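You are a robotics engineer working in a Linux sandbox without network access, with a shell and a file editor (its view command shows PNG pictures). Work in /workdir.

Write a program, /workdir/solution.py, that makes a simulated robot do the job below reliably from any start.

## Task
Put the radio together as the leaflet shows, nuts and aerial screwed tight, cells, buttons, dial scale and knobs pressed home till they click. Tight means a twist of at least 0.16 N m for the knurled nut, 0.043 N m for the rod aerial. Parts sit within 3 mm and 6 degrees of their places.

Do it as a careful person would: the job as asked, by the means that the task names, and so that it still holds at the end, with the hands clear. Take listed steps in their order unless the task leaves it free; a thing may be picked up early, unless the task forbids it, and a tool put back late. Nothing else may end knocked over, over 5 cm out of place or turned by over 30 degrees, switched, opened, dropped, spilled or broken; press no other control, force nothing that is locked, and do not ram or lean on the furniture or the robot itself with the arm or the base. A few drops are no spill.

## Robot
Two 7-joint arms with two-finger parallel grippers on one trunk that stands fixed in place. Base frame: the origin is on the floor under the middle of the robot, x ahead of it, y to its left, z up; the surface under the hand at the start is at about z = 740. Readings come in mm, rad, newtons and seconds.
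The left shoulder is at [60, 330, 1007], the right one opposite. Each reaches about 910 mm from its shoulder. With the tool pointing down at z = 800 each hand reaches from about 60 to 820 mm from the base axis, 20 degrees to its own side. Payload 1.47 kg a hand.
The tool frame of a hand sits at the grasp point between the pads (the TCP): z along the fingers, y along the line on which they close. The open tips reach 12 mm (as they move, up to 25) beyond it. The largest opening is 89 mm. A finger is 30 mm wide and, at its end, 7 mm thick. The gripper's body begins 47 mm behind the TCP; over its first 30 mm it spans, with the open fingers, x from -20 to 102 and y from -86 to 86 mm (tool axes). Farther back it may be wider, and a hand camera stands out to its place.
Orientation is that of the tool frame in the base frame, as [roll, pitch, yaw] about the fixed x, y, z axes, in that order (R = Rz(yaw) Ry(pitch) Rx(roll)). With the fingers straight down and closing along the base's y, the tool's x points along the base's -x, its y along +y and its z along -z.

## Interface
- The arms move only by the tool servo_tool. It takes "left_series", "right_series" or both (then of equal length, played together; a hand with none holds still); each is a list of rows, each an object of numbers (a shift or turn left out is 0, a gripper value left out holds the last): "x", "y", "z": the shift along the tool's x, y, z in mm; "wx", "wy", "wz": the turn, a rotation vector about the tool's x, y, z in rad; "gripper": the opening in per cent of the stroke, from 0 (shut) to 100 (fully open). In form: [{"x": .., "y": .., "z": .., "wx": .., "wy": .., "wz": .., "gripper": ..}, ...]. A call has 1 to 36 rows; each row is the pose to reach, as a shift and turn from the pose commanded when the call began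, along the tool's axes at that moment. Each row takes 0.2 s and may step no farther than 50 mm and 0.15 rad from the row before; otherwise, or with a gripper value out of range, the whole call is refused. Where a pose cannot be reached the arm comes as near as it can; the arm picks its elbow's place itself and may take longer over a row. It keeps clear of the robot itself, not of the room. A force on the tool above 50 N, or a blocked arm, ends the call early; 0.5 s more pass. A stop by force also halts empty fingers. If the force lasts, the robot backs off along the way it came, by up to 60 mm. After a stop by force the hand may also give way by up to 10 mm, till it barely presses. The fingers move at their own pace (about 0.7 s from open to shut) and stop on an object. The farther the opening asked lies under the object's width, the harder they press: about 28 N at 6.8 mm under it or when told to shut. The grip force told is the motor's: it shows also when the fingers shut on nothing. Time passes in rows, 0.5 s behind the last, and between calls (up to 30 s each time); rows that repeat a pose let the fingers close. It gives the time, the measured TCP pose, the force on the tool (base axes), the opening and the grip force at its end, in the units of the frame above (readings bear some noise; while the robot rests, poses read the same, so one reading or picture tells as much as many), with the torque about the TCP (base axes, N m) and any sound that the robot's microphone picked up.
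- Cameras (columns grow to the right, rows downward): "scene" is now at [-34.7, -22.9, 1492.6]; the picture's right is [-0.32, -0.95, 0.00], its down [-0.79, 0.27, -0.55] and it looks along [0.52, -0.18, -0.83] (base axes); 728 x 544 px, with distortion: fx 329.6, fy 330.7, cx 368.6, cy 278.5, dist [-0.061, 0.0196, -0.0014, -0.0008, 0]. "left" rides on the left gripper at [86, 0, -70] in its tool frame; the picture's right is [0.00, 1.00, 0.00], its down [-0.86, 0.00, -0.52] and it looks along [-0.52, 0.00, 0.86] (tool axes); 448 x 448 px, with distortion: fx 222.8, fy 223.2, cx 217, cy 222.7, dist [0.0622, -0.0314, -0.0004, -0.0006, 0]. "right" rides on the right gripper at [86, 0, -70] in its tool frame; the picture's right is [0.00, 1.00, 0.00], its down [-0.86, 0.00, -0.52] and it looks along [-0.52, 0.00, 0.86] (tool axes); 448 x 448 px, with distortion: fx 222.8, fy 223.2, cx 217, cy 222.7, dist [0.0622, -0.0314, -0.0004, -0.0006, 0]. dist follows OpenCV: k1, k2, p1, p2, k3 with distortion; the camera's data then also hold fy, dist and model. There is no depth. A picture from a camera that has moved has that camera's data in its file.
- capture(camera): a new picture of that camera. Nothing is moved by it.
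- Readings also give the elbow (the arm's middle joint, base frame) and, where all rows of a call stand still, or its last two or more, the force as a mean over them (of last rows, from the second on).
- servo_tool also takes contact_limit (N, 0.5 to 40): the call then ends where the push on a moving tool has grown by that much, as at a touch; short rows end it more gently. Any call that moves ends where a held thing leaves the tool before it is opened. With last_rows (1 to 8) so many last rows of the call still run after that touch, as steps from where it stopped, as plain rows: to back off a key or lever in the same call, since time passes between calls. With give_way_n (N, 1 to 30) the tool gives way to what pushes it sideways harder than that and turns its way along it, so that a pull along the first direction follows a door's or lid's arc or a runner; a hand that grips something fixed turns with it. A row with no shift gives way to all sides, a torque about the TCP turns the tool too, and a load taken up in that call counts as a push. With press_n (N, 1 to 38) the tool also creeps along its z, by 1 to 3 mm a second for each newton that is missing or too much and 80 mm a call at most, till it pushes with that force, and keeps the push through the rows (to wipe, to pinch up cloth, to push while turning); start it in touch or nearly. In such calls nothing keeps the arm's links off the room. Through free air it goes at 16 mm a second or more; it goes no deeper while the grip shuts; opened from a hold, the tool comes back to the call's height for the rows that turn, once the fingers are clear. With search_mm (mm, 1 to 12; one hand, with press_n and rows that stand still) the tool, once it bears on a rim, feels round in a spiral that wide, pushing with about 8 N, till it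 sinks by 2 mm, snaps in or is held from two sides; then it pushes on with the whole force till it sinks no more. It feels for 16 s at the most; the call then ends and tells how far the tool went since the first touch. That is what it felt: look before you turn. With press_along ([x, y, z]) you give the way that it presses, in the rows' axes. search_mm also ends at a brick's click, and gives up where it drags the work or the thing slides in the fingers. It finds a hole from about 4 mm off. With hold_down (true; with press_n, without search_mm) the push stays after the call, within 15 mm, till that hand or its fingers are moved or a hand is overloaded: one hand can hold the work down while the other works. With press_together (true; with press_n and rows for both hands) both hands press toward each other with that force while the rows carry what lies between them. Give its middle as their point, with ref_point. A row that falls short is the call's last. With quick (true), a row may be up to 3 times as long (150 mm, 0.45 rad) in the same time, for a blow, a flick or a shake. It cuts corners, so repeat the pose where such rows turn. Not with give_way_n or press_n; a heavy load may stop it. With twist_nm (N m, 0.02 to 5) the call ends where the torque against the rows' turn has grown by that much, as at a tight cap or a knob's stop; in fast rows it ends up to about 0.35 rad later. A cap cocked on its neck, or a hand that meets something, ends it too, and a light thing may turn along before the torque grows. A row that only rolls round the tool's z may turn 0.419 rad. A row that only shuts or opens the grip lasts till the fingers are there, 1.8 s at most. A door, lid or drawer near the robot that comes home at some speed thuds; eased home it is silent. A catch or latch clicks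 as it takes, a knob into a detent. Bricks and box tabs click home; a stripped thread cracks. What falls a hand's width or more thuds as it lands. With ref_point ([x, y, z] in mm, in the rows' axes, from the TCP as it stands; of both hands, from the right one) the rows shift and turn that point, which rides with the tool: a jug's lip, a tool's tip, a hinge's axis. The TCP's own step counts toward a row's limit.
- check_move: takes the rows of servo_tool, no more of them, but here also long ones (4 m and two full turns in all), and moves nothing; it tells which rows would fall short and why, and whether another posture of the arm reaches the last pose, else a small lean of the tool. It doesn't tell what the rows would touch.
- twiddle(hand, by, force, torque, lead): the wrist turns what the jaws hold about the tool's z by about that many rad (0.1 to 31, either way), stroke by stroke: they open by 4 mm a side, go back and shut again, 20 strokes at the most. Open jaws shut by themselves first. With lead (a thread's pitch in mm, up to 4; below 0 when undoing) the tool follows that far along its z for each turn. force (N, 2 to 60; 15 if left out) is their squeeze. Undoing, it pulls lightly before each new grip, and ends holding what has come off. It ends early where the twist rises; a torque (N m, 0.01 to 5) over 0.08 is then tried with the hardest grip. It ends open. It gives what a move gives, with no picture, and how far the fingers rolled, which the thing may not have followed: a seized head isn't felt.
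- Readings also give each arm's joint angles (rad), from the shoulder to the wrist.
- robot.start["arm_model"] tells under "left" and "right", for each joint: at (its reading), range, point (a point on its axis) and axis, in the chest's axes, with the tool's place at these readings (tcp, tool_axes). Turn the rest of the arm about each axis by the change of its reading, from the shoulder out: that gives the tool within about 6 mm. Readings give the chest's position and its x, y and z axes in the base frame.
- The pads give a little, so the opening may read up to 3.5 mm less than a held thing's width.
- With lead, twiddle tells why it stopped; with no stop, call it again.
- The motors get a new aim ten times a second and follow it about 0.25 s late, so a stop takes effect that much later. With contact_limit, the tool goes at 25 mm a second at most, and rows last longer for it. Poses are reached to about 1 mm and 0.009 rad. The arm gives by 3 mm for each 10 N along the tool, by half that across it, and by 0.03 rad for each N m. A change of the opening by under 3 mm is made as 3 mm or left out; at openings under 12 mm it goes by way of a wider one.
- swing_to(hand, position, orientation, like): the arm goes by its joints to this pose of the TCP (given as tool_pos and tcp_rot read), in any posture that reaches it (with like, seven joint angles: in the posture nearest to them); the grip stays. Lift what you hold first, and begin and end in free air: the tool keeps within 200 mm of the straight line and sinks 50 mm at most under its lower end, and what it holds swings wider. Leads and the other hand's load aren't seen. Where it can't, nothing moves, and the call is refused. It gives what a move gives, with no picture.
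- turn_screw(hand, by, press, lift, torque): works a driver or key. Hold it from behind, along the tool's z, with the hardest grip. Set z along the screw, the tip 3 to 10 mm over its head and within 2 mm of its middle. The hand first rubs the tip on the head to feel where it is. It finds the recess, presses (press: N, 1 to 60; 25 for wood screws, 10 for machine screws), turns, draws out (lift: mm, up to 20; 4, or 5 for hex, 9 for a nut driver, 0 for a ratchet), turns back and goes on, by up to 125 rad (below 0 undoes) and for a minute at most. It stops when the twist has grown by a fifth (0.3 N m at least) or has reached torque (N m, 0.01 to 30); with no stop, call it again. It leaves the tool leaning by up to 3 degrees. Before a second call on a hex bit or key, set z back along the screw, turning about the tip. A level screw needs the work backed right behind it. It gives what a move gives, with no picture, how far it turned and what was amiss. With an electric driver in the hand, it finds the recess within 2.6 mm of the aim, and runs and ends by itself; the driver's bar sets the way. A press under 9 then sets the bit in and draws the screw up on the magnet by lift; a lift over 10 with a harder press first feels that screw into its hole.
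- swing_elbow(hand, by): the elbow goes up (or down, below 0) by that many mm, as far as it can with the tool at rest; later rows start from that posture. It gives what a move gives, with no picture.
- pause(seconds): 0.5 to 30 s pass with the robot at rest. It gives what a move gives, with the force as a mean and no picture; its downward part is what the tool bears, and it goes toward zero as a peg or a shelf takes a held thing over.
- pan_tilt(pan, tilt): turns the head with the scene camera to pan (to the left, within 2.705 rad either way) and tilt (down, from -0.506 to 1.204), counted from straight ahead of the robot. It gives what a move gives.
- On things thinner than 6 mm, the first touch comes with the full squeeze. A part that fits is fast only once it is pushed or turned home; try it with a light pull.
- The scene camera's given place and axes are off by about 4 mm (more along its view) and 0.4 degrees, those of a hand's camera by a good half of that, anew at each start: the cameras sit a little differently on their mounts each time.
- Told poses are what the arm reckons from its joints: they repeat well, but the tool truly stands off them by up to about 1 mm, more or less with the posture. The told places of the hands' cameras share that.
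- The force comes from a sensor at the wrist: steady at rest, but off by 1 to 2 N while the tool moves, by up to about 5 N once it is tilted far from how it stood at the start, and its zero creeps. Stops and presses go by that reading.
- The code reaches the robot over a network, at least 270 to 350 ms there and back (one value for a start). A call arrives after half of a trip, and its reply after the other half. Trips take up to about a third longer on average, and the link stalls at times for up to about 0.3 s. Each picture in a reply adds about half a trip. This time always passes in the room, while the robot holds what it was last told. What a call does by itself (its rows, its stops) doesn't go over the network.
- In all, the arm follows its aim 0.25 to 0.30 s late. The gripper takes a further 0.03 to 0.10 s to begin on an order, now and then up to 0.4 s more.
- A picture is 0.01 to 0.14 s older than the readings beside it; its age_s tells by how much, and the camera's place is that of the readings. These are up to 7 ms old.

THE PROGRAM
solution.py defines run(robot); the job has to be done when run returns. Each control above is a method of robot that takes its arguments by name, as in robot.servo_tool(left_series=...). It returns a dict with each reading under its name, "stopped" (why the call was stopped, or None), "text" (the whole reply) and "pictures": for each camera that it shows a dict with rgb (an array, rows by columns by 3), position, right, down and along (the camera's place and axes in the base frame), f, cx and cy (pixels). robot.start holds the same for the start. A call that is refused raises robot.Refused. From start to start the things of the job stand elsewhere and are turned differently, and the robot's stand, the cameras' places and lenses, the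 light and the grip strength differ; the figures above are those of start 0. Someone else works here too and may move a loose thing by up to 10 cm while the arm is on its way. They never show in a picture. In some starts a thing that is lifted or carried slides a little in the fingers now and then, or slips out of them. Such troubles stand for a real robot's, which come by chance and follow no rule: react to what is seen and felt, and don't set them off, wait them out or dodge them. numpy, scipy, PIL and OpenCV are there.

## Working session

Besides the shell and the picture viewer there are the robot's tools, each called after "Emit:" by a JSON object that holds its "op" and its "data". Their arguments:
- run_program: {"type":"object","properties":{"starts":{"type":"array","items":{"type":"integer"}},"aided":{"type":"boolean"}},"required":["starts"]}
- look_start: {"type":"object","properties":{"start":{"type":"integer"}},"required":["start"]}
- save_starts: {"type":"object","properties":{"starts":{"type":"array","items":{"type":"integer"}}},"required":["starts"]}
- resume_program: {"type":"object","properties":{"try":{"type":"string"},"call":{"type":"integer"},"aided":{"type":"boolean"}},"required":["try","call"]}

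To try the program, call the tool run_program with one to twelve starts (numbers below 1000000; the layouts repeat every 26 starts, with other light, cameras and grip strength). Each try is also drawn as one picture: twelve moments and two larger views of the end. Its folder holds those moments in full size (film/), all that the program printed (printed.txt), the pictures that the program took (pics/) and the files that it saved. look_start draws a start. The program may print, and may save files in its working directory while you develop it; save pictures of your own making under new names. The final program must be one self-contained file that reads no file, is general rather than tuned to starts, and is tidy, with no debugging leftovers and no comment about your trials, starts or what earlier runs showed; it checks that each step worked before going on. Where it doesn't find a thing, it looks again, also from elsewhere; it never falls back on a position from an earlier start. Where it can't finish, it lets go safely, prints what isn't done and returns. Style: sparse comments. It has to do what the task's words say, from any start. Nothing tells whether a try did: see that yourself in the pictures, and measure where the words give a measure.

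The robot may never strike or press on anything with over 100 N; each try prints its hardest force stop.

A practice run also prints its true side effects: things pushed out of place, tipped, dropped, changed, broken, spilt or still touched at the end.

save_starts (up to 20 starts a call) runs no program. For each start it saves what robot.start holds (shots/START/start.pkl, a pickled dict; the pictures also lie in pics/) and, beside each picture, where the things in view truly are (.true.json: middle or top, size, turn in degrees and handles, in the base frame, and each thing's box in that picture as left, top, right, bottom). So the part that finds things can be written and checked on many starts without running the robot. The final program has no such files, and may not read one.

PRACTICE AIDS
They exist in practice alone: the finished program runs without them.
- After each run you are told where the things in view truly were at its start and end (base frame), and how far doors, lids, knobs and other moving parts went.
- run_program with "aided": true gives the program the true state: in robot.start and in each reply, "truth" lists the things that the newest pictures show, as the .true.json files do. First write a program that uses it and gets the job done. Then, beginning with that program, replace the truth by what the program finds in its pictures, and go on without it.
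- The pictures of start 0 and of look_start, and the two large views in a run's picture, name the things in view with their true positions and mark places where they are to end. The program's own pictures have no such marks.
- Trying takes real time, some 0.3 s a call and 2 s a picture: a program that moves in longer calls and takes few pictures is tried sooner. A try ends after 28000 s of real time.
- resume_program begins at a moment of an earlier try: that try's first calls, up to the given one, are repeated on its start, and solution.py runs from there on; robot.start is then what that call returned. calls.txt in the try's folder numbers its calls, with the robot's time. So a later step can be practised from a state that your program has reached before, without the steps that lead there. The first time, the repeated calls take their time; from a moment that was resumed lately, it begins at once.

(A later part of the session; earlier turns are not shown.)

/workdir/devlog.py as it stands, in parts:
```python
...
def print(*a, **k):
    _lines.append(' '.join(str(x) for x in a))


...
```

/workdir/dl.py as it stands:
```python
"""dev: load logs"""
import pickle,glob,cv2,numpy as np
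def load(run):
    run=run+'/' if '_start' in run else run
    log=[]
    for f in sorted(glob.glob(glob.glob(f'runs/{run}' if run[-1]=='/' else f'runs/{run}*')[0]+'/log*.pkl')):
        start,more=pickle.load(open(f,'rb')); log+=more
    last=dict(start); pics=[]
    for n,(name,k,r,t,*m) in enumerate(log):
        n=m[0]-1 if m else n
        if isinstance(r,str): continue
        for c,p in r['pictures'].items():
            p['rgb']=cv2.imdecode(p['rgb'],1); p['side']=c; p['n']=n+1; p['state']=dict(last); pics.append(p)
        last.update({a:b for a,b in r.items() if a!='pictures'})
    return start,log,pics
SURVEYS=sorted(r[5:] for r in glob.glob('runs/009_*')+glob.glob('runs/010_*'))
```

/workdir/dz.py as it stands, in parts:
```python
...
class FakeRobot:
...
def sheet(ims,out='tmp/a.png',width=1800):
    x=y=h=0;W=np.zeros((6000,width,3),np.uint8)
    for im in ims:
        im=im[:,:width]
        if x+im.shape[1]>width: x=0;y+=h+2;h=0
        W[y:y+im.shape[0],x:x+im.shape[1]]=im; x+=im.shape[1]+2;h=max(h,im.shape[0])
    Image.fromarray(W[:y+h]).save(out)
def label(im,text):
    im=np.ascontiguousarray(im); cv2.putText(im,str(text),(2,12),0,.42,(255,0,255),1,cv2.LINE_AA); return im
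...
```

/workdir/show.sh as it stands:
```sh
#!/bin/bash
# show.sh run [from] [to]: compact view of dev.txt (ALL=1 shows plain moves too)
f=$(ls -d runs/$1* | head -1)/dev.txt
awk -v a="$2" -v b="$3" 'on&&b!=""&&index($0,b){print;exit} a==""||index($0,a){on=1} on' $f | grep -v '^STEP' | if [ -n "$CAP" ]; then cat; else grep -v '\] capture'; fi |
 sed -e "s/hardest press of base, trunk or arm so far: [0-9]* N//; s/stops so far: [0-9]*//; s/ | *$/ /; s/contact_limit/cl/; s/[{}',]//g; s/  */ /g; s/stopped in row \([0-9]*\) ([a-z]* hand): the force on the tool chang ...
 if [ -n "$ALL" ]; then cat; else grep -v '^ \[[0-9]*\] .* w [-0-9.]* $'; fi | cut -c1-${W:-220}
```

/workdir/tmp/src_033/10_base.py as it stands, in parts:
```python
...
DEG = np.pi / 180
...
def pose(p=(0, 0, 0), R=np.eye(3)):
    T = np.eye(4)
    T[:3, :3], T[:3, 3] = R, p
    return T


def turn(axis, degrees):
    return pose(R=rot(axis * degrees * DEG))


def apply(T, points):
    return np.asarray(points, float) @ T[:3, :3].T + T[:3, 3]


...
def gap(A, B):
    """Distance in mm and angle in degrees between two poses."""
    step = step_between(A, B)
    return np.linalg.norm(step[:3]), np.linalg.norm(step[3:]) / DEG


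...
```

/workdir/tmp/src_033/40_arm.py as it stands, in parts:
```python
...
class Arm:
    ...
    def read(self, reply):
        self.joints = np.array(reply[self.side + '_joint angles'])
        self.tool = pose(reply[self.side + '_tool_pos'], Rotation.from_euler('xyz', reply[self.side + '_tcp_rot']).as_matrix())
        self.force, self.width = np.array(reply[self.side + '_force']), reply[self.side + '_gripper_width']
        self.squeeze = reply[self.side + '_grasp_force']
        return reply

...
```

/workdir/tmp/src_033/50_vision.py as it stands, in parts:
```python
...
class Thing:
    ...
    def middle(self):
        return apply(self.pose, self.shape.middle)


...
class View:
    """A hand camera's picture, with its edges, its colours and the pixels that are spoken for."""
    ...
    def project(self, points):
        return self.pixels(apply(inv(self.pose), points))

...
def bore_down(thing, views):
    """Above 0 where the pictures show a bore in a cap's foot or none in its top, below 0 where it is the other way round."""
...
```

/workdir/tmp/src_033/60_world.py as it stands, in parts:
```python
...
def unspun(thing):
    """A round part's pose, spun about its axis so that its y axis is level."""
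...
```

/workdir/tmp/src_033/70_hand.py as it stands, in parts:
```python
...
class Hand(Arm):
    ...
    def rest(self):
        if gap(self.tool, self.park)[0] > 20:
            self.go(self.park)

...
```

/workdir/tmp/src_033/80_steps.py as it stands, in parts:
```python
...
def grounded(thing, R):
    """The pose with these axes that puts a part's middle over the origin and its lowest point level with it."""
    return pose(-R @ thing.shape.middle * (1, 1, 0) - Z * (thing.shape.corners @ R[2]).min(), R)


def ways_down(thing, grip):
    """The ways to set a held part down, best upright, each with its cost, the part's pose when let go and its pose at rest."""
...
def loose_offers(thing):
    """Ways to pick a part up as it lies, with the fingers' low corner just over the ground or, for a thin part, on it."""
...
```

```bash
cd /workdir && sed -n '215,418p' src/50_vision.py
```

```text
            if count % 2 == 0:
                hiding = [other for other in (*things, *others) if other is not thing]
                edges[t, v] = view.visible_edges(shape, T, hiding) if view.shows(thing.middle, shape.radius) else []
            index = edges[t, v]
            if len(index):
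                camera, points = nudged(view.pose, total[first + 6 * v:][:6]), apply(T, shape.edge[index])
                pull, offset, strength, length = view.match(camera, points, shape.along[index] @ T[:3, :3].T * shape.edge_length[index, None], window)
                swing, R = np.cross(points - camera[:3, 3], pull), camera[:3, :3]
                J = np.c_[pull @ axes, np.cross(points - thing.middle, pull) @ axes, -pull @ R, -swing @ R, -pull, -swing]
                rows.append((t, np.r_[6 * t:6 * t + 6, first - 6:first, first + 6 * v:first + 6 * v + 6], J, offset, strength * length, length))
        step = np.zeros(len(spread))
        for _ in range(4):
            A, b = H.copy(), g.copy()
            for _, columns, J, offset, weight, _ in rows:
                weighted = J.T * (weight / (1 + ((offset - J @ step[columns]) / (0.3 * window)) ** 2))
                A[np.ix_(columns, columns)] += weighted @ J
                b[columns] += weighted @ offset
            step = np.linalg.solve(A, b)
        total += step
        for t, thing in enumerate(things):
            thing.pose = nudged(thing.pose @ pose(thing.shape.middle), (step[6 * t:6 * t + 6].reshape(2, 3) @ axes.T).ravel()) @ pose(-thing.shape.middle)
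        arm.mount = arm.mount @ nudged(np.eye(4), step[first - 6:first])
    found, whole = np.zeros(len(things)), np.full(len(things), 10.0)
    for t, columns, J, offset, weight, length in rows:
        found[t] += weight @ np.exp(-0.5 * ((offset - J @ step[columns]) / 0.6) ** 2)
        whole[t] += length.sum()
    return found / whole


def scatter(poses, shape, spread):
    """Random variations of poses, turned about the shape's middle."""
    steps = RANDOM.normal(size=(len(poses), 6)) * spread
    varied = poses.copy()
    varied[:, :3, :3] = rot(steps[:, 3:]) @ poses[:, :3, :3]
    varied[:, :3, 3] += steps[:, :3] + (poses[:, :3, :3] - varied[:, :3, :3]) @ shape.middle
    return varied


def climb(shape, poses, views, spread, rounds=7, crowd=40, samples=200):
    """Moves each pose to where the pictures' colours suit the shape best."""
    for k in range(rounds):
        tried = scatter(np.repeat(poses, crowd, 0), shape, np.asarray(spread) * 0.72 ** k)
        tried[::crowd] = poses
        merit = sum(view.score(shape, tried, samples)[0] for view in views).reshape(-1, crowd)
        best = tried.reshape(-1, crowd, 4, 4)[np.arange(len(poses))[:, None], np.argsort(-merit, axis=1)[:, :4]]
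        poses = best.mean(1)
        poses[:, :3, :3] = rot(rotvec(poses[:, :3, :3]))
        poses[:, :3, 3] += (best[..., :3, :3].mean(1) - poses[:, :3, :3]) @ shape.middle
    return poses


def colour_fit(thing, views):
    """Mean colour evidence over a thing, and from 0 to 1 whether enough of it shows."""
    total, seen, whole = np.hstack([view.score(thing.shape, thing.pose[None], 600) for view in views])
    return total.sum() / (seen.sum() + 15), seen.sum() / (seen.sum() + 40) * min(0.55 + (seen / (whole + 1)).max(), 1)


def spill(thing, views):
    """The share of a thing's surroundings that has its main colours too, as it would have inside something larger."""
    alike, whole = 0, 10
    materials = [MATERIALS[k] for k in np.flatnonzero(np.bincount(thing.shape.material) > 0.2 * len(thing.shape.material))]
    for view in views:
        if view.shows(thing.middle, thing.shape.radius):
            mask = view.silhouette(thing.shape.solids, thing.pose, 5)
            ring = (cv2.dilate(mask, np.ones((7, 7))) > mask) & (view.taken == 0)
            alike += np.any([view.evidence(m)[ring] > 1 for m in materials if m in COLOURS], axis=0).sum()
            whole += ring.sum()
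    return alike / whole


def judge(thing, views, edges):
    """How well the pictures bear out a thing's pose, from 0 to about 0.8."""
    colour, shown = colour_fit(thing, views)
    return edges * np.clip(colour + 1, 0, 2.2) / 2.2 * shown * np.clip(1.1 - 1.5 * spill(thing, views), 0, 1)


def redness(kind, T, views):
    """Above 0 where the pictures show a part's red patch where this pose has it, below 0 where they show that it isn't there."""
    points, normal, limit = TELLS[kind]
    points, votes = apply(T, points), 0
    for view in views:
        squareness = unit(view.pose[:3, 3] - points.mean(0)) @ T[:3, :3] @ normal
        if squareness > 0.18 and view.shows(points.mean(0), 50):
            red, free = view.lookup(view.colours[..., 1], view.project(points))
            votes += min(2 * squareness, 1) * np.mean(free * np.clip(red - limit, -0.3, 0.3))
    return votes


def facing(thing, views):
    """Above 0 where the pictures show a two-way part the right way round, below 0 where they show it reversed."""
    return redness(thing.kind, thing.pose, views) - redness(thing.kind, thing.pose @ turn(Z, 180), views)


def blank_side(T, views):
    """Whether the pictures are sharp enough for the line along the dial scale's face, and do not show it."""
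    points, contrasts = apply(T, [[(x, y, 3.5) for y in np.arange(-3.5, 3.6, 0.5)] for x in range(-24, 25, 3)]), []
    for view in views:
        sight = view.pose[:3, 3] - T[:3, 3]
        brightness, free = view.lookup(view.colours[..., 0], view.project(points))
        if sight @ T[:3, 2] / (sight @ sight) > 1 / 330 and free.all(1).sum() > 4:
            profile = brightness[free.all(1)].mean(0)
            contrasts.append((np.minimum(profile[:-8], profile[8:]) - profile[4:-4]).max())
    return max(contrasts, default=1) < 0.05


def board_way(thing, views, before):
    """The one of a bare board's four look-alike poses that has the components where they are seen, or else the one it had."""
    ends = np.eye(4), pose(Z * thing.shape.high[2]) @ turn(Y, 180)

    def votes(T):
        facing_views = [view for view in views if unit(view.pose[:3, 3] - thing.middle) @ T[:3, 1] < -0.3 and view.shows(thing.middle)]
        return sum(view.lookup(view.evidence(colour), view.project(apply(T, box(x - 1.5, x + 1.5, -10, -8, z - 1.5, z + 1.5))))[0].mean() - 0.3
                   for view in facing_views for x, z, colour in COMPONENTS[thing.kind]) - (0 if before is None else gap(T, before)[1] / 400)

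    return max((thing.pose @ end @ S for end in ends for S in spins(Z, 2)), key=votes)


def bore_down(thing, views):
    """Above 0 where the pictures show a bore in a cap's foot or none in its top, below 0 where it is the other way round."""
    votes = 0
    for view, (sign, z) in itertools.product(views, ((1, 0), (-1, thing.shape.high[2]))):
        squareness = -sign * unit(view.pose[:3, 3] - apply(thing.pose, Z * z)) @ thing.pose[:3, 2]
        if squareness > 0.35 and view.shows(thing.middle):
            core, rim = (view.lookup(view.colours[..., 0], view.project(apply(thing.pose, lathe((r, z)))))[0] for r in (1, 5.5))
            votes += sign * squareness * np.clip(np.percentile(rim, 30) - core.mean() - 0.15, -0.15, 0.15)
    return votes


def settle(thing, views, others, tilt=0.0):
    """Fits and judges a thing that may lean by about so much, or lies flat on the ground."""
    freedom = (5, 5, 4, tilt, tilt, 0.2) if tilt else (5, 5, 0.1 if thing.shape.radius > 80 else 1, 1e-3, 1e-3, 0.2)
    if racked(thing):
        freedom = (5, 5, 0.1, 0.03, 1e-3, 0.2)
    windows = (10, 8, 6, 5, 4, 3, 2, 1.2) if thing.shape.radius > 150 else (6, 5, 4, 3, 2, 1.2) if thing.shape.radius > 35 else (4, 3, 2, 1.2)
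    thing.quality = judge(thing, views, fit([thing], views, others, windows, freedom, axes=levelled(thing.pose)[:3, :3])[0])
    return thing


def resting_poses(kind, views, world, inside, count, lean):
    """Random poses that put the part on the ground under pixels of its colour: upright, or with a lean lying any way."""
    shape, material = shape_of(kind), SOLIDS[kind][0][1]
    faces = shape.face[shape.material == MATERIALS.index(material)]
    pixels = [view.blobs(material, shape.radius) for view in views]
    pixels = [p[RANDOM.integers(len(p), size=min(10 * len(p), 9000))] if len(p) else p for p in pixels]
    rays = np.concatenate([view.rays(p) for view, p in zip(views, pixels)])
    eyes = np.concatenate([np.tile(view.pose[:3, 3], (len(p), 1)) for view, p in zip(views, pixels)])
    n = len(rays)
    if not n:
        return np.zeros((0, 4, 4))
    rests = np.array([align(up, Z) for up in (UPS[kind][0], *UPS[kind])] if lean else [np.eye(3)])
    leaning = RANDOM.normal(size=(n, 3)) * (lean, lean, 0) * (RANDOM.random((n, 1)) < 0.5)
    headings = RANDOM.uniform(*(HEADINGS.get(kind, (-180, 180)) if not lean else (-180, 180)), (n, 1))
    R = rot(leaning) @ rot(headings * DEG * Z) @ rests[RANDOM.integers(len(rests), size=n)]
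    spot = np.einsum('nij,nj->ni', R, faces[RANDOM.integers(len(faces), size=n)])
    height = spot[:, 2] - (R[:, 2] @ shape.corners[::len(shape.corners) // 150 + 1].T).min(1)
    level = RANDOM.choice(world.levels(kind), n)
    at = eyes + rays * ((height + level - eyes[:, 2]) / np.minimum(rays[:, 2], -0.05))[:, None]
    agreed = sum(view.lookup(view.evidence(material), view.project(at))[0] for view in views)
    poses = np.tile(np.eye(4), (n, 1, 1))
    poses[:, :3, :3], poses[:, :3, 3] = R, at - spot
    ground = world.ground(at - spot + R @ shape.middle, kind)
    borne = (level > ground - 4) & ((level < ground + 4) | (ground > ALOFT))
    return RANDOM.permutation(poses[inside(at - spot) & (agreed > 0.7) & borne])[:count]


def search(kind, views, world, inside, others, hints=(), count=1500, keep=6, lean=0.0):
    """Candidates for a part with their qualities, best first."""
    shape = shape_of(kind)
    poses = resting_poses(kind, views, world, inside, count, lean)
    size, upright = shape.radius, not lean and (shape.radius > 95 or kind in BOARDS)
    chosen = list(hints)
    if len(poses):
        merit = sum(view.score(shape, poses, 60)[0] for view in views)
        middles = poses[:, :3, :3] @ shape.middle + poses[:, :3, 3]
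        while len(chosen) < keep + len(hints) and merit.max() > 0:
            best = merit.argmax()
            chosen.append(poses[best])
            near = np.linalg.norm(middles - middles[best], axis=1) < size
            merit[near] *= 0.6
            merit[near & (np.einsum('nij,ij->n', poses[:, :3, :3], poses[best, :3, :3]) > 2.7)] = 0
    showing = [view for view in views if any(view.shows(T[:3, 3], size) for T in chosen)]
    if not showing:
        return []
    tilt = 0 if upright else lean / 2
    poses = climb(shape, np.array(chosen), showing, (size / 6, size / 6, 8 * tilt, tilt, tilt, 0.25), *((11, 30, 500) if upright else (7, 40, 200)))
    found = []

    def weigh(T, tilt):
        thing = Thing(kind, T)
        if colour_fit(thing, views)[0] > -0.5 and not any(np.abs(apply(T, shape.corners) - apply(U.pose, shape.corners)).max() < 1.5 for U in found):
            settle(thing, views, others, tilt)
            sunk = world.ground(apply(thing.pose, shape.corners), kind, thing.middle[2]) - apply(thing.pose, shape.corners)[:, 2]
            top = world.ground(thing.middle, kind)
            thing.quality *= np.clip(1.1 - sunk.max() / 20, 0, 1) * (thing.middle[2] > top - 5 if top > ALOFT else sunk.max() > -22)
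            found.append(thing)
            found.sort(key=lambda find: -find.quality)

    for T in [*hints, *poses]:
        weigh(T, 0 if upright else tilt + 0.05)
    for _ in range(6 if lean and found else 0):
        weigh(scatter(found[0].pose[None], shape, np.repeat((1 + size / 50, 0.07), 3))[0], 0.3)
    return found
```

```bash
cd /workdir && cat src/60_world.py
```

```text
# ---------------------------------------------------------------- what lies where

LARGE = ['tray', 'leaflet', 'cabinet', 'panel', 'chassis', 'handle']
SMALL = ['cell', 'cell', 'cell', 'rod', 'speaker', 'amplifier', 'tuner', 'dial scale', 'nut', 'nut',
         'red button', 'blue button', 'yellow button', 'tuning knob', 'volume knob', 'transformer', 'aerial']
GOOD = 0.35


def around(point, radius):
    return lambda points: np.linalg.norm((points - point)[..., :2], axis=-1) < radius


def levelled(T, height=TABLE):
    return pose((*T[:2, 3], height)) @ turn(Z, heading(T[:3, 0]))


def unspun(thing):
    """A round part's pose, spun about its axis so that its y axis is level."""
    R = thing.pose[:3, :3]
    if thing.kind in ROLLERS or thing.kind in ROUND:
        axis = R[:, 0 if thing.kind in ROLLERS else 2]
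        y = unit(np.cross(Z, axis) + 1e-6 * R[:, 1])
        R = np.c_[axis, y, np.cross(axis, y)] if thing.kind in ROLLERS else np.c_[np.cross(y, axis), y, axis]
    return pose(thing.pose[:3, 3], rot(rotvec(R)))


def right_way(thing, views, others, before):
    """The thing as found, or its look-alike the other way round or up where the pictures speak for that."""
    kind = thing.kind
    if kind == 'dial scale':
        up = thing if thing.pose[2, 2] > 0 else settle(Thing(kind, upside_down(thing)), views, others, 0.05 * (thing.pose[2, 2] > -0.9999) + 1e-3)
        if blank_side(up.pose, views):
            thing.pose = upside_down(thing) if up is thing else thing.pose
        else:
            thing.pose = max((up.pose @ S for S in spins(Z, 2)), key=lambda T: redness(kind, T, views))
    elif kind in TWO_WAY:
        flipped = settle(Thing(kind, thing.pose @ turn(Z, 180), thing.shape), views, others, 0.03 * (abs(thing.pose[2, :3]).max() < 0.9999))
        if kind in TELLS and abs(facing(thing, views)) > 0.03:
            return thing if facing(thing, views) > 0 else flipped
        return max((thing, flipped), key=lambda find: find.quality if before is None else find.pose[:3, 0] @ before[:3, 0])
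    elif kind in BOARDS and not racked(thing):
        thing.pose = board_way(thing, views, before)
    elif kind in CAPS and bore_down(thing, views) < 0:
        thing.pose = upside_down(thing)
    elif kind == 'nut':
        flipped = settle(Thing(kind, upside_down(thing)), views, others, 0.1 * (abs(thing.pose[2, :3]).max() < 0.9999))
        return max((thing, flipped), key=lambda find: find.quality * sum(len(view.visible_edges(find.shape, find.pose, others)) for view in views))
    return thing


class World:
    def __init__(self):
        self.things, self.doubt, self.failures = [Thing(kind) for kind in LARGE + SMALL], 0, []
        self.table = np.array([600, -290])

    def first(self, kind):
        return next(thing for thing in self.things if thing.kind == kind)

    def besides(self, *these):
        return [thing for thing in self.things if thing not in these and thing.pose is not None]

    def radio(self):
        return [thing for thing in self.besides() if thing.mounted]

    def from_edge(self, points):
        """How far inside the table's outline points are."""
        return (TABLE_SIZE / 2 - np.abs(points[..., :2] - self.table)).min(-1)

    def measure_table(self, views):
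        """Places the table by the near and left edges of its colour."""
        points = np.concatenate([view.table_points(np.argwhere((view.on_table > 4.6) & (view.fingers == 0))[::3, ::-1]) for view in views])
        (xs, across), (ys, along) = (np.unique(cells, return_counts=True) for cells in np.unique((points[:, :2] / 6).round(), axis=0).T)
        self.table = 6 * np.array([xs[across > 50].min(), ys[along > 40].max()]) + TABLE_SIZE / 2 * (1, -1)

    def move_radio(self, base, T):
        change = T @ inv(base.pose)
        for thing in self.radio():
            thing.pose = change @ thing.pose

    def close_up(self):
        """From here on the chassis stands for itself with the cabinet on, and what is inside is out of sight."""
        for thing in self.besides(self.first('chassis')):
            thing.pose = None if thing.mounted else thing.pose
        self.first('chassis').shape = shape_of('case')

    def decks(self, kind):
        """The things on which a part of this kind may lie, each with the height of its top."""
        return [(thing, thing.pose[2, 3] + DECKS[thing.kind]) for thing in self.besides()
                if thing.kind in DECKS and thing.kind != kind and kind not in FLAT]

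    def levels(self, kind):
        """The heights at which a part may rest: on the table, on a deck or on what stands on the chassis."""
        return [TABLE, *(top for _, top in self.decks(kind))] * 4 + [TABLE + height for height in (24, 37, 51, 64, 80, 92, 110) if self.radio()]

    def ground(self, points, kind, below=np.inf):
        height = np.full(np.shape(points)[:-1], TABLE)
        for deck, top in self.decks(kind):
            if top < below:
                height = np.maximum(height, top * (np.abs(apply(inv(deck.pose), points)[..., :2]) < deck.shape.high[:2]).all(-1))
        return height

    def laid_flat(self, thing):
        """The nearest pose in which one of the thing's axes is plumb and it lies on the ground if it nearly does."""
        T = unspun(thing)
        axis = T[:3, np.abs(T[2, :3]).argmax()]
        flat = Thing(thing.kind, pose(thing.middle, align(axis, Z * np.sign(axis[2])) @ T[:3, :3]) @ pose(-thing.shape.middle))
        height = lowest(flat) - self.ground(thing.middle, thing.kind, thing.middle[2])
        return shifted(flat.pose, -Z * height * (height < 4))

    def find(self, thing, views, inside=lambda points: True, least=GOOD / 2, enough=GOOD + 0.1):
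        """Searches the free pixels for a thing, and moves it to the best find if that is good enough."""
        best, others, tray = Thing(thing.kind), self.besides(thing), self.first('tray')
        home = tray.pose @ HOMES[thing.kind] if tray.pose is not None and thing.kind in HOMES else None
        hints = [T for T in (thing.pose, home, thing.seat) if T is not None and inside(T[:3, 3])]
        for count, keep, lean in ((1500, 6, 0), (4000, 10, 0.5), (4000, 10, 0.15)):
            if best.quality < enough:
                found = search(thing.kind, views, self, inside, others, () if lean else hints, count, keep, lean * (thing.kind not in FLAT))
                found = [find for find in found if find.quality > best.quality + lean / 10 and (thing.kind not in BOARDS or find.pose[2, 2] > -0.7)]
                best = found[0] if found else best
        if best.pose is None:
            return False
        if thing.kind in BOARDS:
            best = right_way(best, views, others, thing.pose)
        if thing.kind not in FLAT and not racked(best):
            flat = settle(Thing(thing.kind, self.laid_flat(best)), views, others)
            if flat.quality > best.quality - (0.1 if gap(flat.pose, unspun(best))[1] < (20 if thing.kind in CAPS else 6) else 0.03):
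                flat.pose, best = self.laid_flat(flat), flat
        best = right_way(best, views, others, thing.pose)
        if best.quality >= least:
            thing.pose, thing.quality = shifted(unspun(best), Z * max(0, TABLE - lowest(best))), best.quality
        return best.quality >= least

    def discover(self, things, views):
        """Finds things in turn; what is known and each good find are kept out of the searches."""
        known = self.besides(*things)
        for thing in things:
            for view in views:
                view.cover(known)
            thing.pose, thing.quality = None, 0
            if self.find(thing, views) and (thing.quality > GOOD or thing.kind in LARGE):
                known.append(thing)

    def room(self, points, thing):
        """How far points, seen from above, lie from the table's edge and from all but one thing."""
        flat = points * (1, 1, 0)
        gaps = [other.shape.distance(apply(inv(other.pose), flat + Z * (lowest(other) + 3))) for other in self.besides(thing)]
        return np.min([self.from_edge(points), *gaps], axis=0)

    def distances(self, points, things):
        """How far each point is from the table, the walls and things."""
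        walls = (self.table - points[:, :2]) * (1, -1) + TABLE_SIZE / 2
        return np.min([points[:, 2] - TABLE, *walls.T, *(thing.shape.distance(apply(inv(thing.pose), points)) for thing in things)], axis=0)

    def clearance(self, points, things, limit=30.0):
        """How far points stay from the table, the walls and things, up to the limit."""
        low, high = points.min(0), points.max(0)
        least = min(limit, *self.distances(np.array([low, high]), []))
        for thing in things:
            shape, middle = thing.shape, thing.middle
            if np.linalg.norm(middle - np.clip(middle, low, high)) < shape.radius + least:
                local = apply(inv(thing.pose), points)
                local = local[(np.abs(local - shape.middle) < shape.high - shape.middle + max(least, 0)).all(1)]
                if len(local):
                    least = min(least, shape.distance(local[::len(local) // 4000 + 1]).min())
        return least
```

```bash
cd /workdir && CAP=1 ALL=1 W=60 ./show.sh 033_start33 "=== 14" "[604]" | grep "capture\|locate" | tr '\n' ' '; cat > q.py <<'EOF'
from dz import *
for kind in ('yellow button','tuning knob','nut','transformer'):
  for name,R in (('lying',turn(Y,90)),('lyingX',turn(X,90)),('down',turn(X,180))):
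    if (name=='lyingX') != (kind=='transformer') and name!='down' and kind!='transformer': continue
    th=Thing(kind); th.pose=pose((400,0,740))@grounded(th,R[:3,:3]); th.pose=unspun(th)
    of=sorted(loose_offers(th),key=lambda o:o[0]); seen=set()
    print(kind,name,len(of))
    for c,tool,part,w in of:
        if round(c,2) in seen: continue
        seen.add(round(c,2))
        if len(seen)>5: break
        grip=inv(tool)@part; cw,T,rest=ways_down(th,grip)[0]; t2=T@inv(grip)
        pit=lambda t:round(np.arctan2(t[2,0],-t[2,2])/DEG)
        print('  cost',round(c,2),'pick pitch',pit(tool),'middle in tool',apply(grip,th.shape.middle).round(1),'set pitch',pit(t2),'lean',round(gap(T,rest)[1]),'drop',round(apply(T,th.shape.corners)[:,2].min(),1),'rest up',rest[2,:3].round(1))
EOF
python3 q.py
```

```text
 [457] capture right  [459] capture right  locate yellow button True 0.63 [438.93 38.46 747.81] moved   [466] capture left  [468] capture left  locate yellow button True 0.59 [439.08 37.55 747.81] moved   [486] capture right  [488] capture right  locate yellow button True 0.73 [303.99 -130.32 746.3] moved  [492] capture right  [494] capture right  locate yellow button True 0.72 [304.27 -130.11 746.3] moved  [513] capture left  [515] capture left  locate yellow button True 0.57 [270.96 -167.66 747.81] move  [517] capture left  [519] capture left  locate yellow button True 0.6 [270.86 -167.86 747.81] moved  [534] capture left  [536] capture left  locate yellow button True 0.61 [299.92 -149.68 747.81] move  [555] capture right  [557] capture right  locate yellow button True 0.67 [307.66 -109.48 747.81] move  [564] capture left  [566] capture left  locate yellow button True 0.68 [307.68 -108.94 747.81] move  [584] capture right  [586] capture right  locate yellow button True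 0.61 [305.84 -101.8 747.81] moved  [593] capture left  [595] capture left  locate yellow button True 0.62 [305.32 -100.87 747.81] move yellow button lying 84
  cost 3.88 pick pitch 50 middle in tool [-10.2   0.   20.9] set pitch -20 lean 20 drop 3.9 rest up [0. 0. 1.]
  cost 4.11 pick pitch 50 middle in tool [-8.4  0.  23.1] set pitch -20 lean 20 drop 1.3 rest up [0. 0. 1.]
  cost 5.21 pick pitch 50 middle in tool [-13.   -0.   23.7] set pitch -20 lean 20 drop 2.3 rest up [0. 0. 1.]
  cost 5.52 pick pitch 50 middle in tool [-13.   -0.   23.7] set pitch -20 lean 20 drop 2.3 rest up [0. 0. 1.]
  cost 5.59 pick pitch -25 middle in tool [ 4.5 -0.  22.8] set pitch 45 lean 20 drop 7.0 rest up [0. 0. 1.]
yellow button down 336
  cost 10.12 pick pitch 50 middle in tool [-11.7   0.   21.5] set pitch -20 lean 20 drop 3.2 rest up [-1.  0.  0.]
  cost 10.48 pick pitch 50 middle in tool [-11.2  -0.   22.1] set pitch -20 lean 20 drop 2.5 rest up [-1.  0.  0.]
  cost 12.0 pick pitch 0 middle in tool [-0.   0.  20.1] set pitch 0 lean 0 drop 0.0 rest up [ 0.  0. -1.]
  cost 12.71 pick pitch 20 middle in tool [-11.7  -0.   21. ] set pitch 20 lean 0 drop 0.0 rest up [ 0.  0. -1.]
  cost 12.73 pick pitch -25 middle in tool [11.7 -0.  21.2] set pitch 45 lean 20 drop 12.6 rest up [1. 0. 0.]
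tuning knob lying 84
  cost 2.82 pick pitch 50 middle in tool [-4.5  0.  18.5] set pitch -20 lean 20 drop 0.7 rest up [0. 0. 1.]
  cost 3.3 pick pitch 50 middle in tool [-1.9  0.  21.6] set pitch -30 lean 10 drop 1.3 rest up [0. 0. 1.]
  cost 3.38 pick pitch -25 middle in tool [ 0.9  0.  18.8] set pitch 45 lean 20 drop 3.7 rest up [0. 0. 1.]
  cost 3.76 pick pitch -25 middle in tool [ 0.9  0.  21.9] set pitch 45 lean 20 drop 1.5 rest up [0. 0. 1.]
  cost 4.13 pick pitch 50 middle in tool [-11.   -0.   19.1] set pitch -20 lean 20 drop 2.3 rest up [0. 0. 1.]
tuning knob down 336
  cost 8.54 pick pitch 50 middle in tool [-10.6   0.   20. ] set pitch -20 lean 20 drop 0.0 rest up [-1.  0.  0.]
  cost 8.82 pick pitch 50 middle in tool [-8.1  0.  23. ] set pitch -30 lean 10 drop 0.0 rest up [-1.  0.  0.]
  cost 8.86 pick pitch -25 middle in tool [ 2.8 -0.  23.2] set pitch 55 lean 10 drop 1.5 rest up [1. 0. 0.]
  cost 9.21 pick pitch -25 middle in tool [ 2.8 -0.  23.2] set pitch 45 lean 20 drop 0.0 rest up [1. 0. 0.]
  cost 9.65 pick pitch 50 middle in tool [-8.1 -0.  23. ] set pitch -20 lean 20 drop 0.0 rest up [-1.  0.  0.]
nut lying 84
  cost 3.36 pick pitch 50 middle in tool [-5.8  0.  21.5] set pitch -20 lean 20 drop 2.2 rest up [0. 0. 1.]
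  cost 3.68 pick pitch 50 middle in tool [-3.6  0.  24.1] set pitch -20 lean 20 drop 0.0 rest up [0. 0. 1.]
  cost 3.94 pick pitch -25 middle in tool [-1.9  0.  23.4] set pitch 55 lean 10 drop 4.6 rest up [0. 0. 1.]
  cost 4.38 pick pitch -25 middle in tool [ 1.8 -0.  20.8] set pitch 55 lean 10 drop 9.1 rest up [0. 0. 1.]
  cost 4.48 pick pitch 50 middle in tool [-10.5  -0.   23.1] set pitch -20 lean 20 drop 2.3 rest up [0. 0. 1.]
nut down 336
  cost 9.49 pick pitch 50 middle in tool [-11.4  -0.   21.4] set pitch -20 lean 20 drop 0.2 rest up [-1.  0.  0.]
  cost 9.75 pick pitch 50 middle in tool [-11.4  -0.   21.4] set pitch -20 lean 20 drop 0.2 rest up [-1.  0.  0.]
  cost 12.28 pick pitch -25 middle in tool [12.  -0.  20.7] set pitch 45 lean 20 drop 10.0 rest up [1. 0. 0.]
  cost 12.45 pick pitch 0 middle in tool [ 0.   0.  19.8] set pitch 0 lean 0 drop 0.0 rest up [ 0.  0. -1.]
  cost 12.54 pick pitch -25 middle in tool [12.  -0.  20.7] set pitch 45 lean 20 drop 10.0 rest up [1. 0. 0.]
transformer lying 112
  cost 2.61 pick pitch -25 middle in tool [-1.9  0.  23.4] set pitch 55 lean 10 drop 0.0 rest up [0. 0. 1.]
  cost 2.62 pick pitch 50 middle in tool [-6.  -0.  19.5] set pitch -20 lean 20 drop 0.0 rest up [0. 0. 1.]
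  cost 3.05 pick pitch 50 middle in tool [-2.2  0.  24.1] set pitch -30 lean 10 drop 0.0 rest up [0. 0. 1.]
  cost 3.33 pick pitch -25 middle in tool [ 3.5  0.  18.8] set pitch 45 lean 20 drop 3.4 rest up [0. 0. 1.]
  cost 3.45 pick pitch -25 middle in tool [-1.9  0.  23.4] set pitch 45 lean 20 drop 0.0 rest up [0. 0. 1.]
transformer lyingX 112
  cost 2.8 pick pitch 50 middle in tool [-10.2   0.   22.8] set pitch -20 lean 20 drop 0.0 rest up [0. 0. 1.]
  cost 3.45 pick pitch 50 middle in tool [-9.1  0.  24.1] set pitch -30 lean 10 drop 1.2 rest up [0. 0. 1.]
  cost 3.88 pick pitch 50 middle in tool [-9.1  0.  24.1] set pitch -20 lean 20 drop 0.0 rest up [0. 0. 1.]
  cost 4.7 pick pitch -25 middle in tool [ 9.4  0.  21.9] set pitch 45 lean 20 drop 7.4 rest up [0. 0. 1.]
  cost 4.81 pick pitch -25 middle in tool [ 6.3  0.  23.4] set pitch 45 lean 20 drop 4.1 rest up [0. 0. 1.]
transformer down 144
  cost 0.0 pick pitch 0 middle in tool [-0. -0. 20.] set pitch 0 lean 0 drop 0.0 rest up [0. 0. 1.]
  cost 0.35 pick pitch 20 middle in tool [-1.2  0.  19.9] set pitch 20 lean 0 drop 0.0 rest up [0. 0. 1.]
  cost 0.44 pick pitch -25 middle in tool [ 3.7  0.  19.8] set pitch -25 lean 0 drop 0.0 rest up [0. 0. 1.]
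  cost 0.61 pick pitch 35 middle in tool [-6.2 -0.  19.6] set pitch 35 lean 0 drop 0.0 rest up [0. 0. 1.]
  cost 0.75 pick pitch 0 middle in tool [-9. -0. 20.] set pitch 0 lean 0 drop 0.0 rest up [0. 0. 1.]
```

```bash
cd /workdir && cat > q2.py <<'EOF'
from dz import *
run='033_start33'
start,log,pics=dl.load(run); recs=pickle.load(open(f'runs/{run}/records.pkl','rb'))
r=FakeRobot(start); arms={s:Arm(r,s) for s in ('left','right')}; P={p['n']:p for p in pics}; ims=[]
for how,k,ns,things in recs:
    if how=='locate' and things[k][0]=='yellow button':
        th=Thing('yellow button',things[k][1])
        for n in ns:
            p=P[n]; a=arms[p['side']]; a.read(p['state']); a.mount=p['mount']; v=View(a,p)
            c=v.project(th.middle[None])[0]; t=v.project(apply(th.pose,[[0,0,22]]))[0]; x,y=(c-20).astype(int).clip(0,407)
            im=cv2.resize(v.rgb[y:y+40,x:x+40],None,fx=4,fy=4,interpolation=cv2.INTER_CUBIC); cv2.circle(im,tuple(((t-(x,y)+.5)*4).astype(int).tolist()),3,(255,0,0),-1)
            ims.append(label(im,f'{n} {bore_down(th,[v]):.2f}'))
sheet(ims,width=1620)
EOF
python3 q2.py
```

```text
Traceback (most recent call last):
  File "/workdir/q2.py", line 9, in <module>
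    p=P[n]; a=arms[p['side']]; a.read(p['state']); a.mount=p['mount']; v=View(a,p)
                                                                         ~~~~^^^^^
  File "src/50_vision.py", line 58, in __init__
    self.cover([])
    ~~~~~~~~~~^^^^
  File "src/50_vision.py", line 108, in cover
    room = self.arm.world.from_edge(self.table_points(np.mgrid[2:height:4, 2:width:4].reshape(2, -1).T[:, ::-1])) < 16
           ^^^^^^^^^^^^^^
AttributeError: 'Arm' object has no attribute 'world'
```

View /workdir/tmp/a.png

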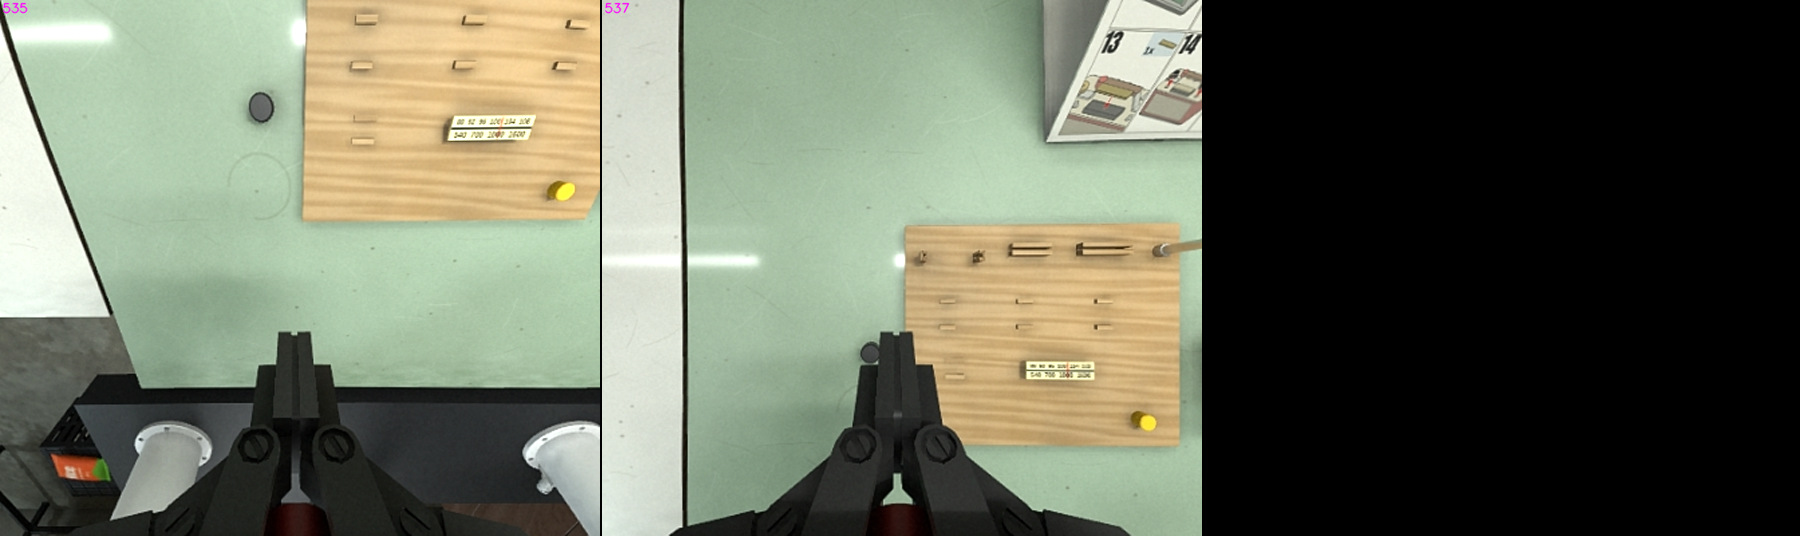

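```bash
cd /workdir && sed -i "s/arms={s:Arm(r,s) for s in ('left','right')}; P=/w=World(); arms={s:Hand(r,s,w) for s in ('left','right')}; arms['left'].other,arms['right'].other=arms['right'],arms['left']; P=/" q2.py && python3 q2.py
```

```text
(no output)
```

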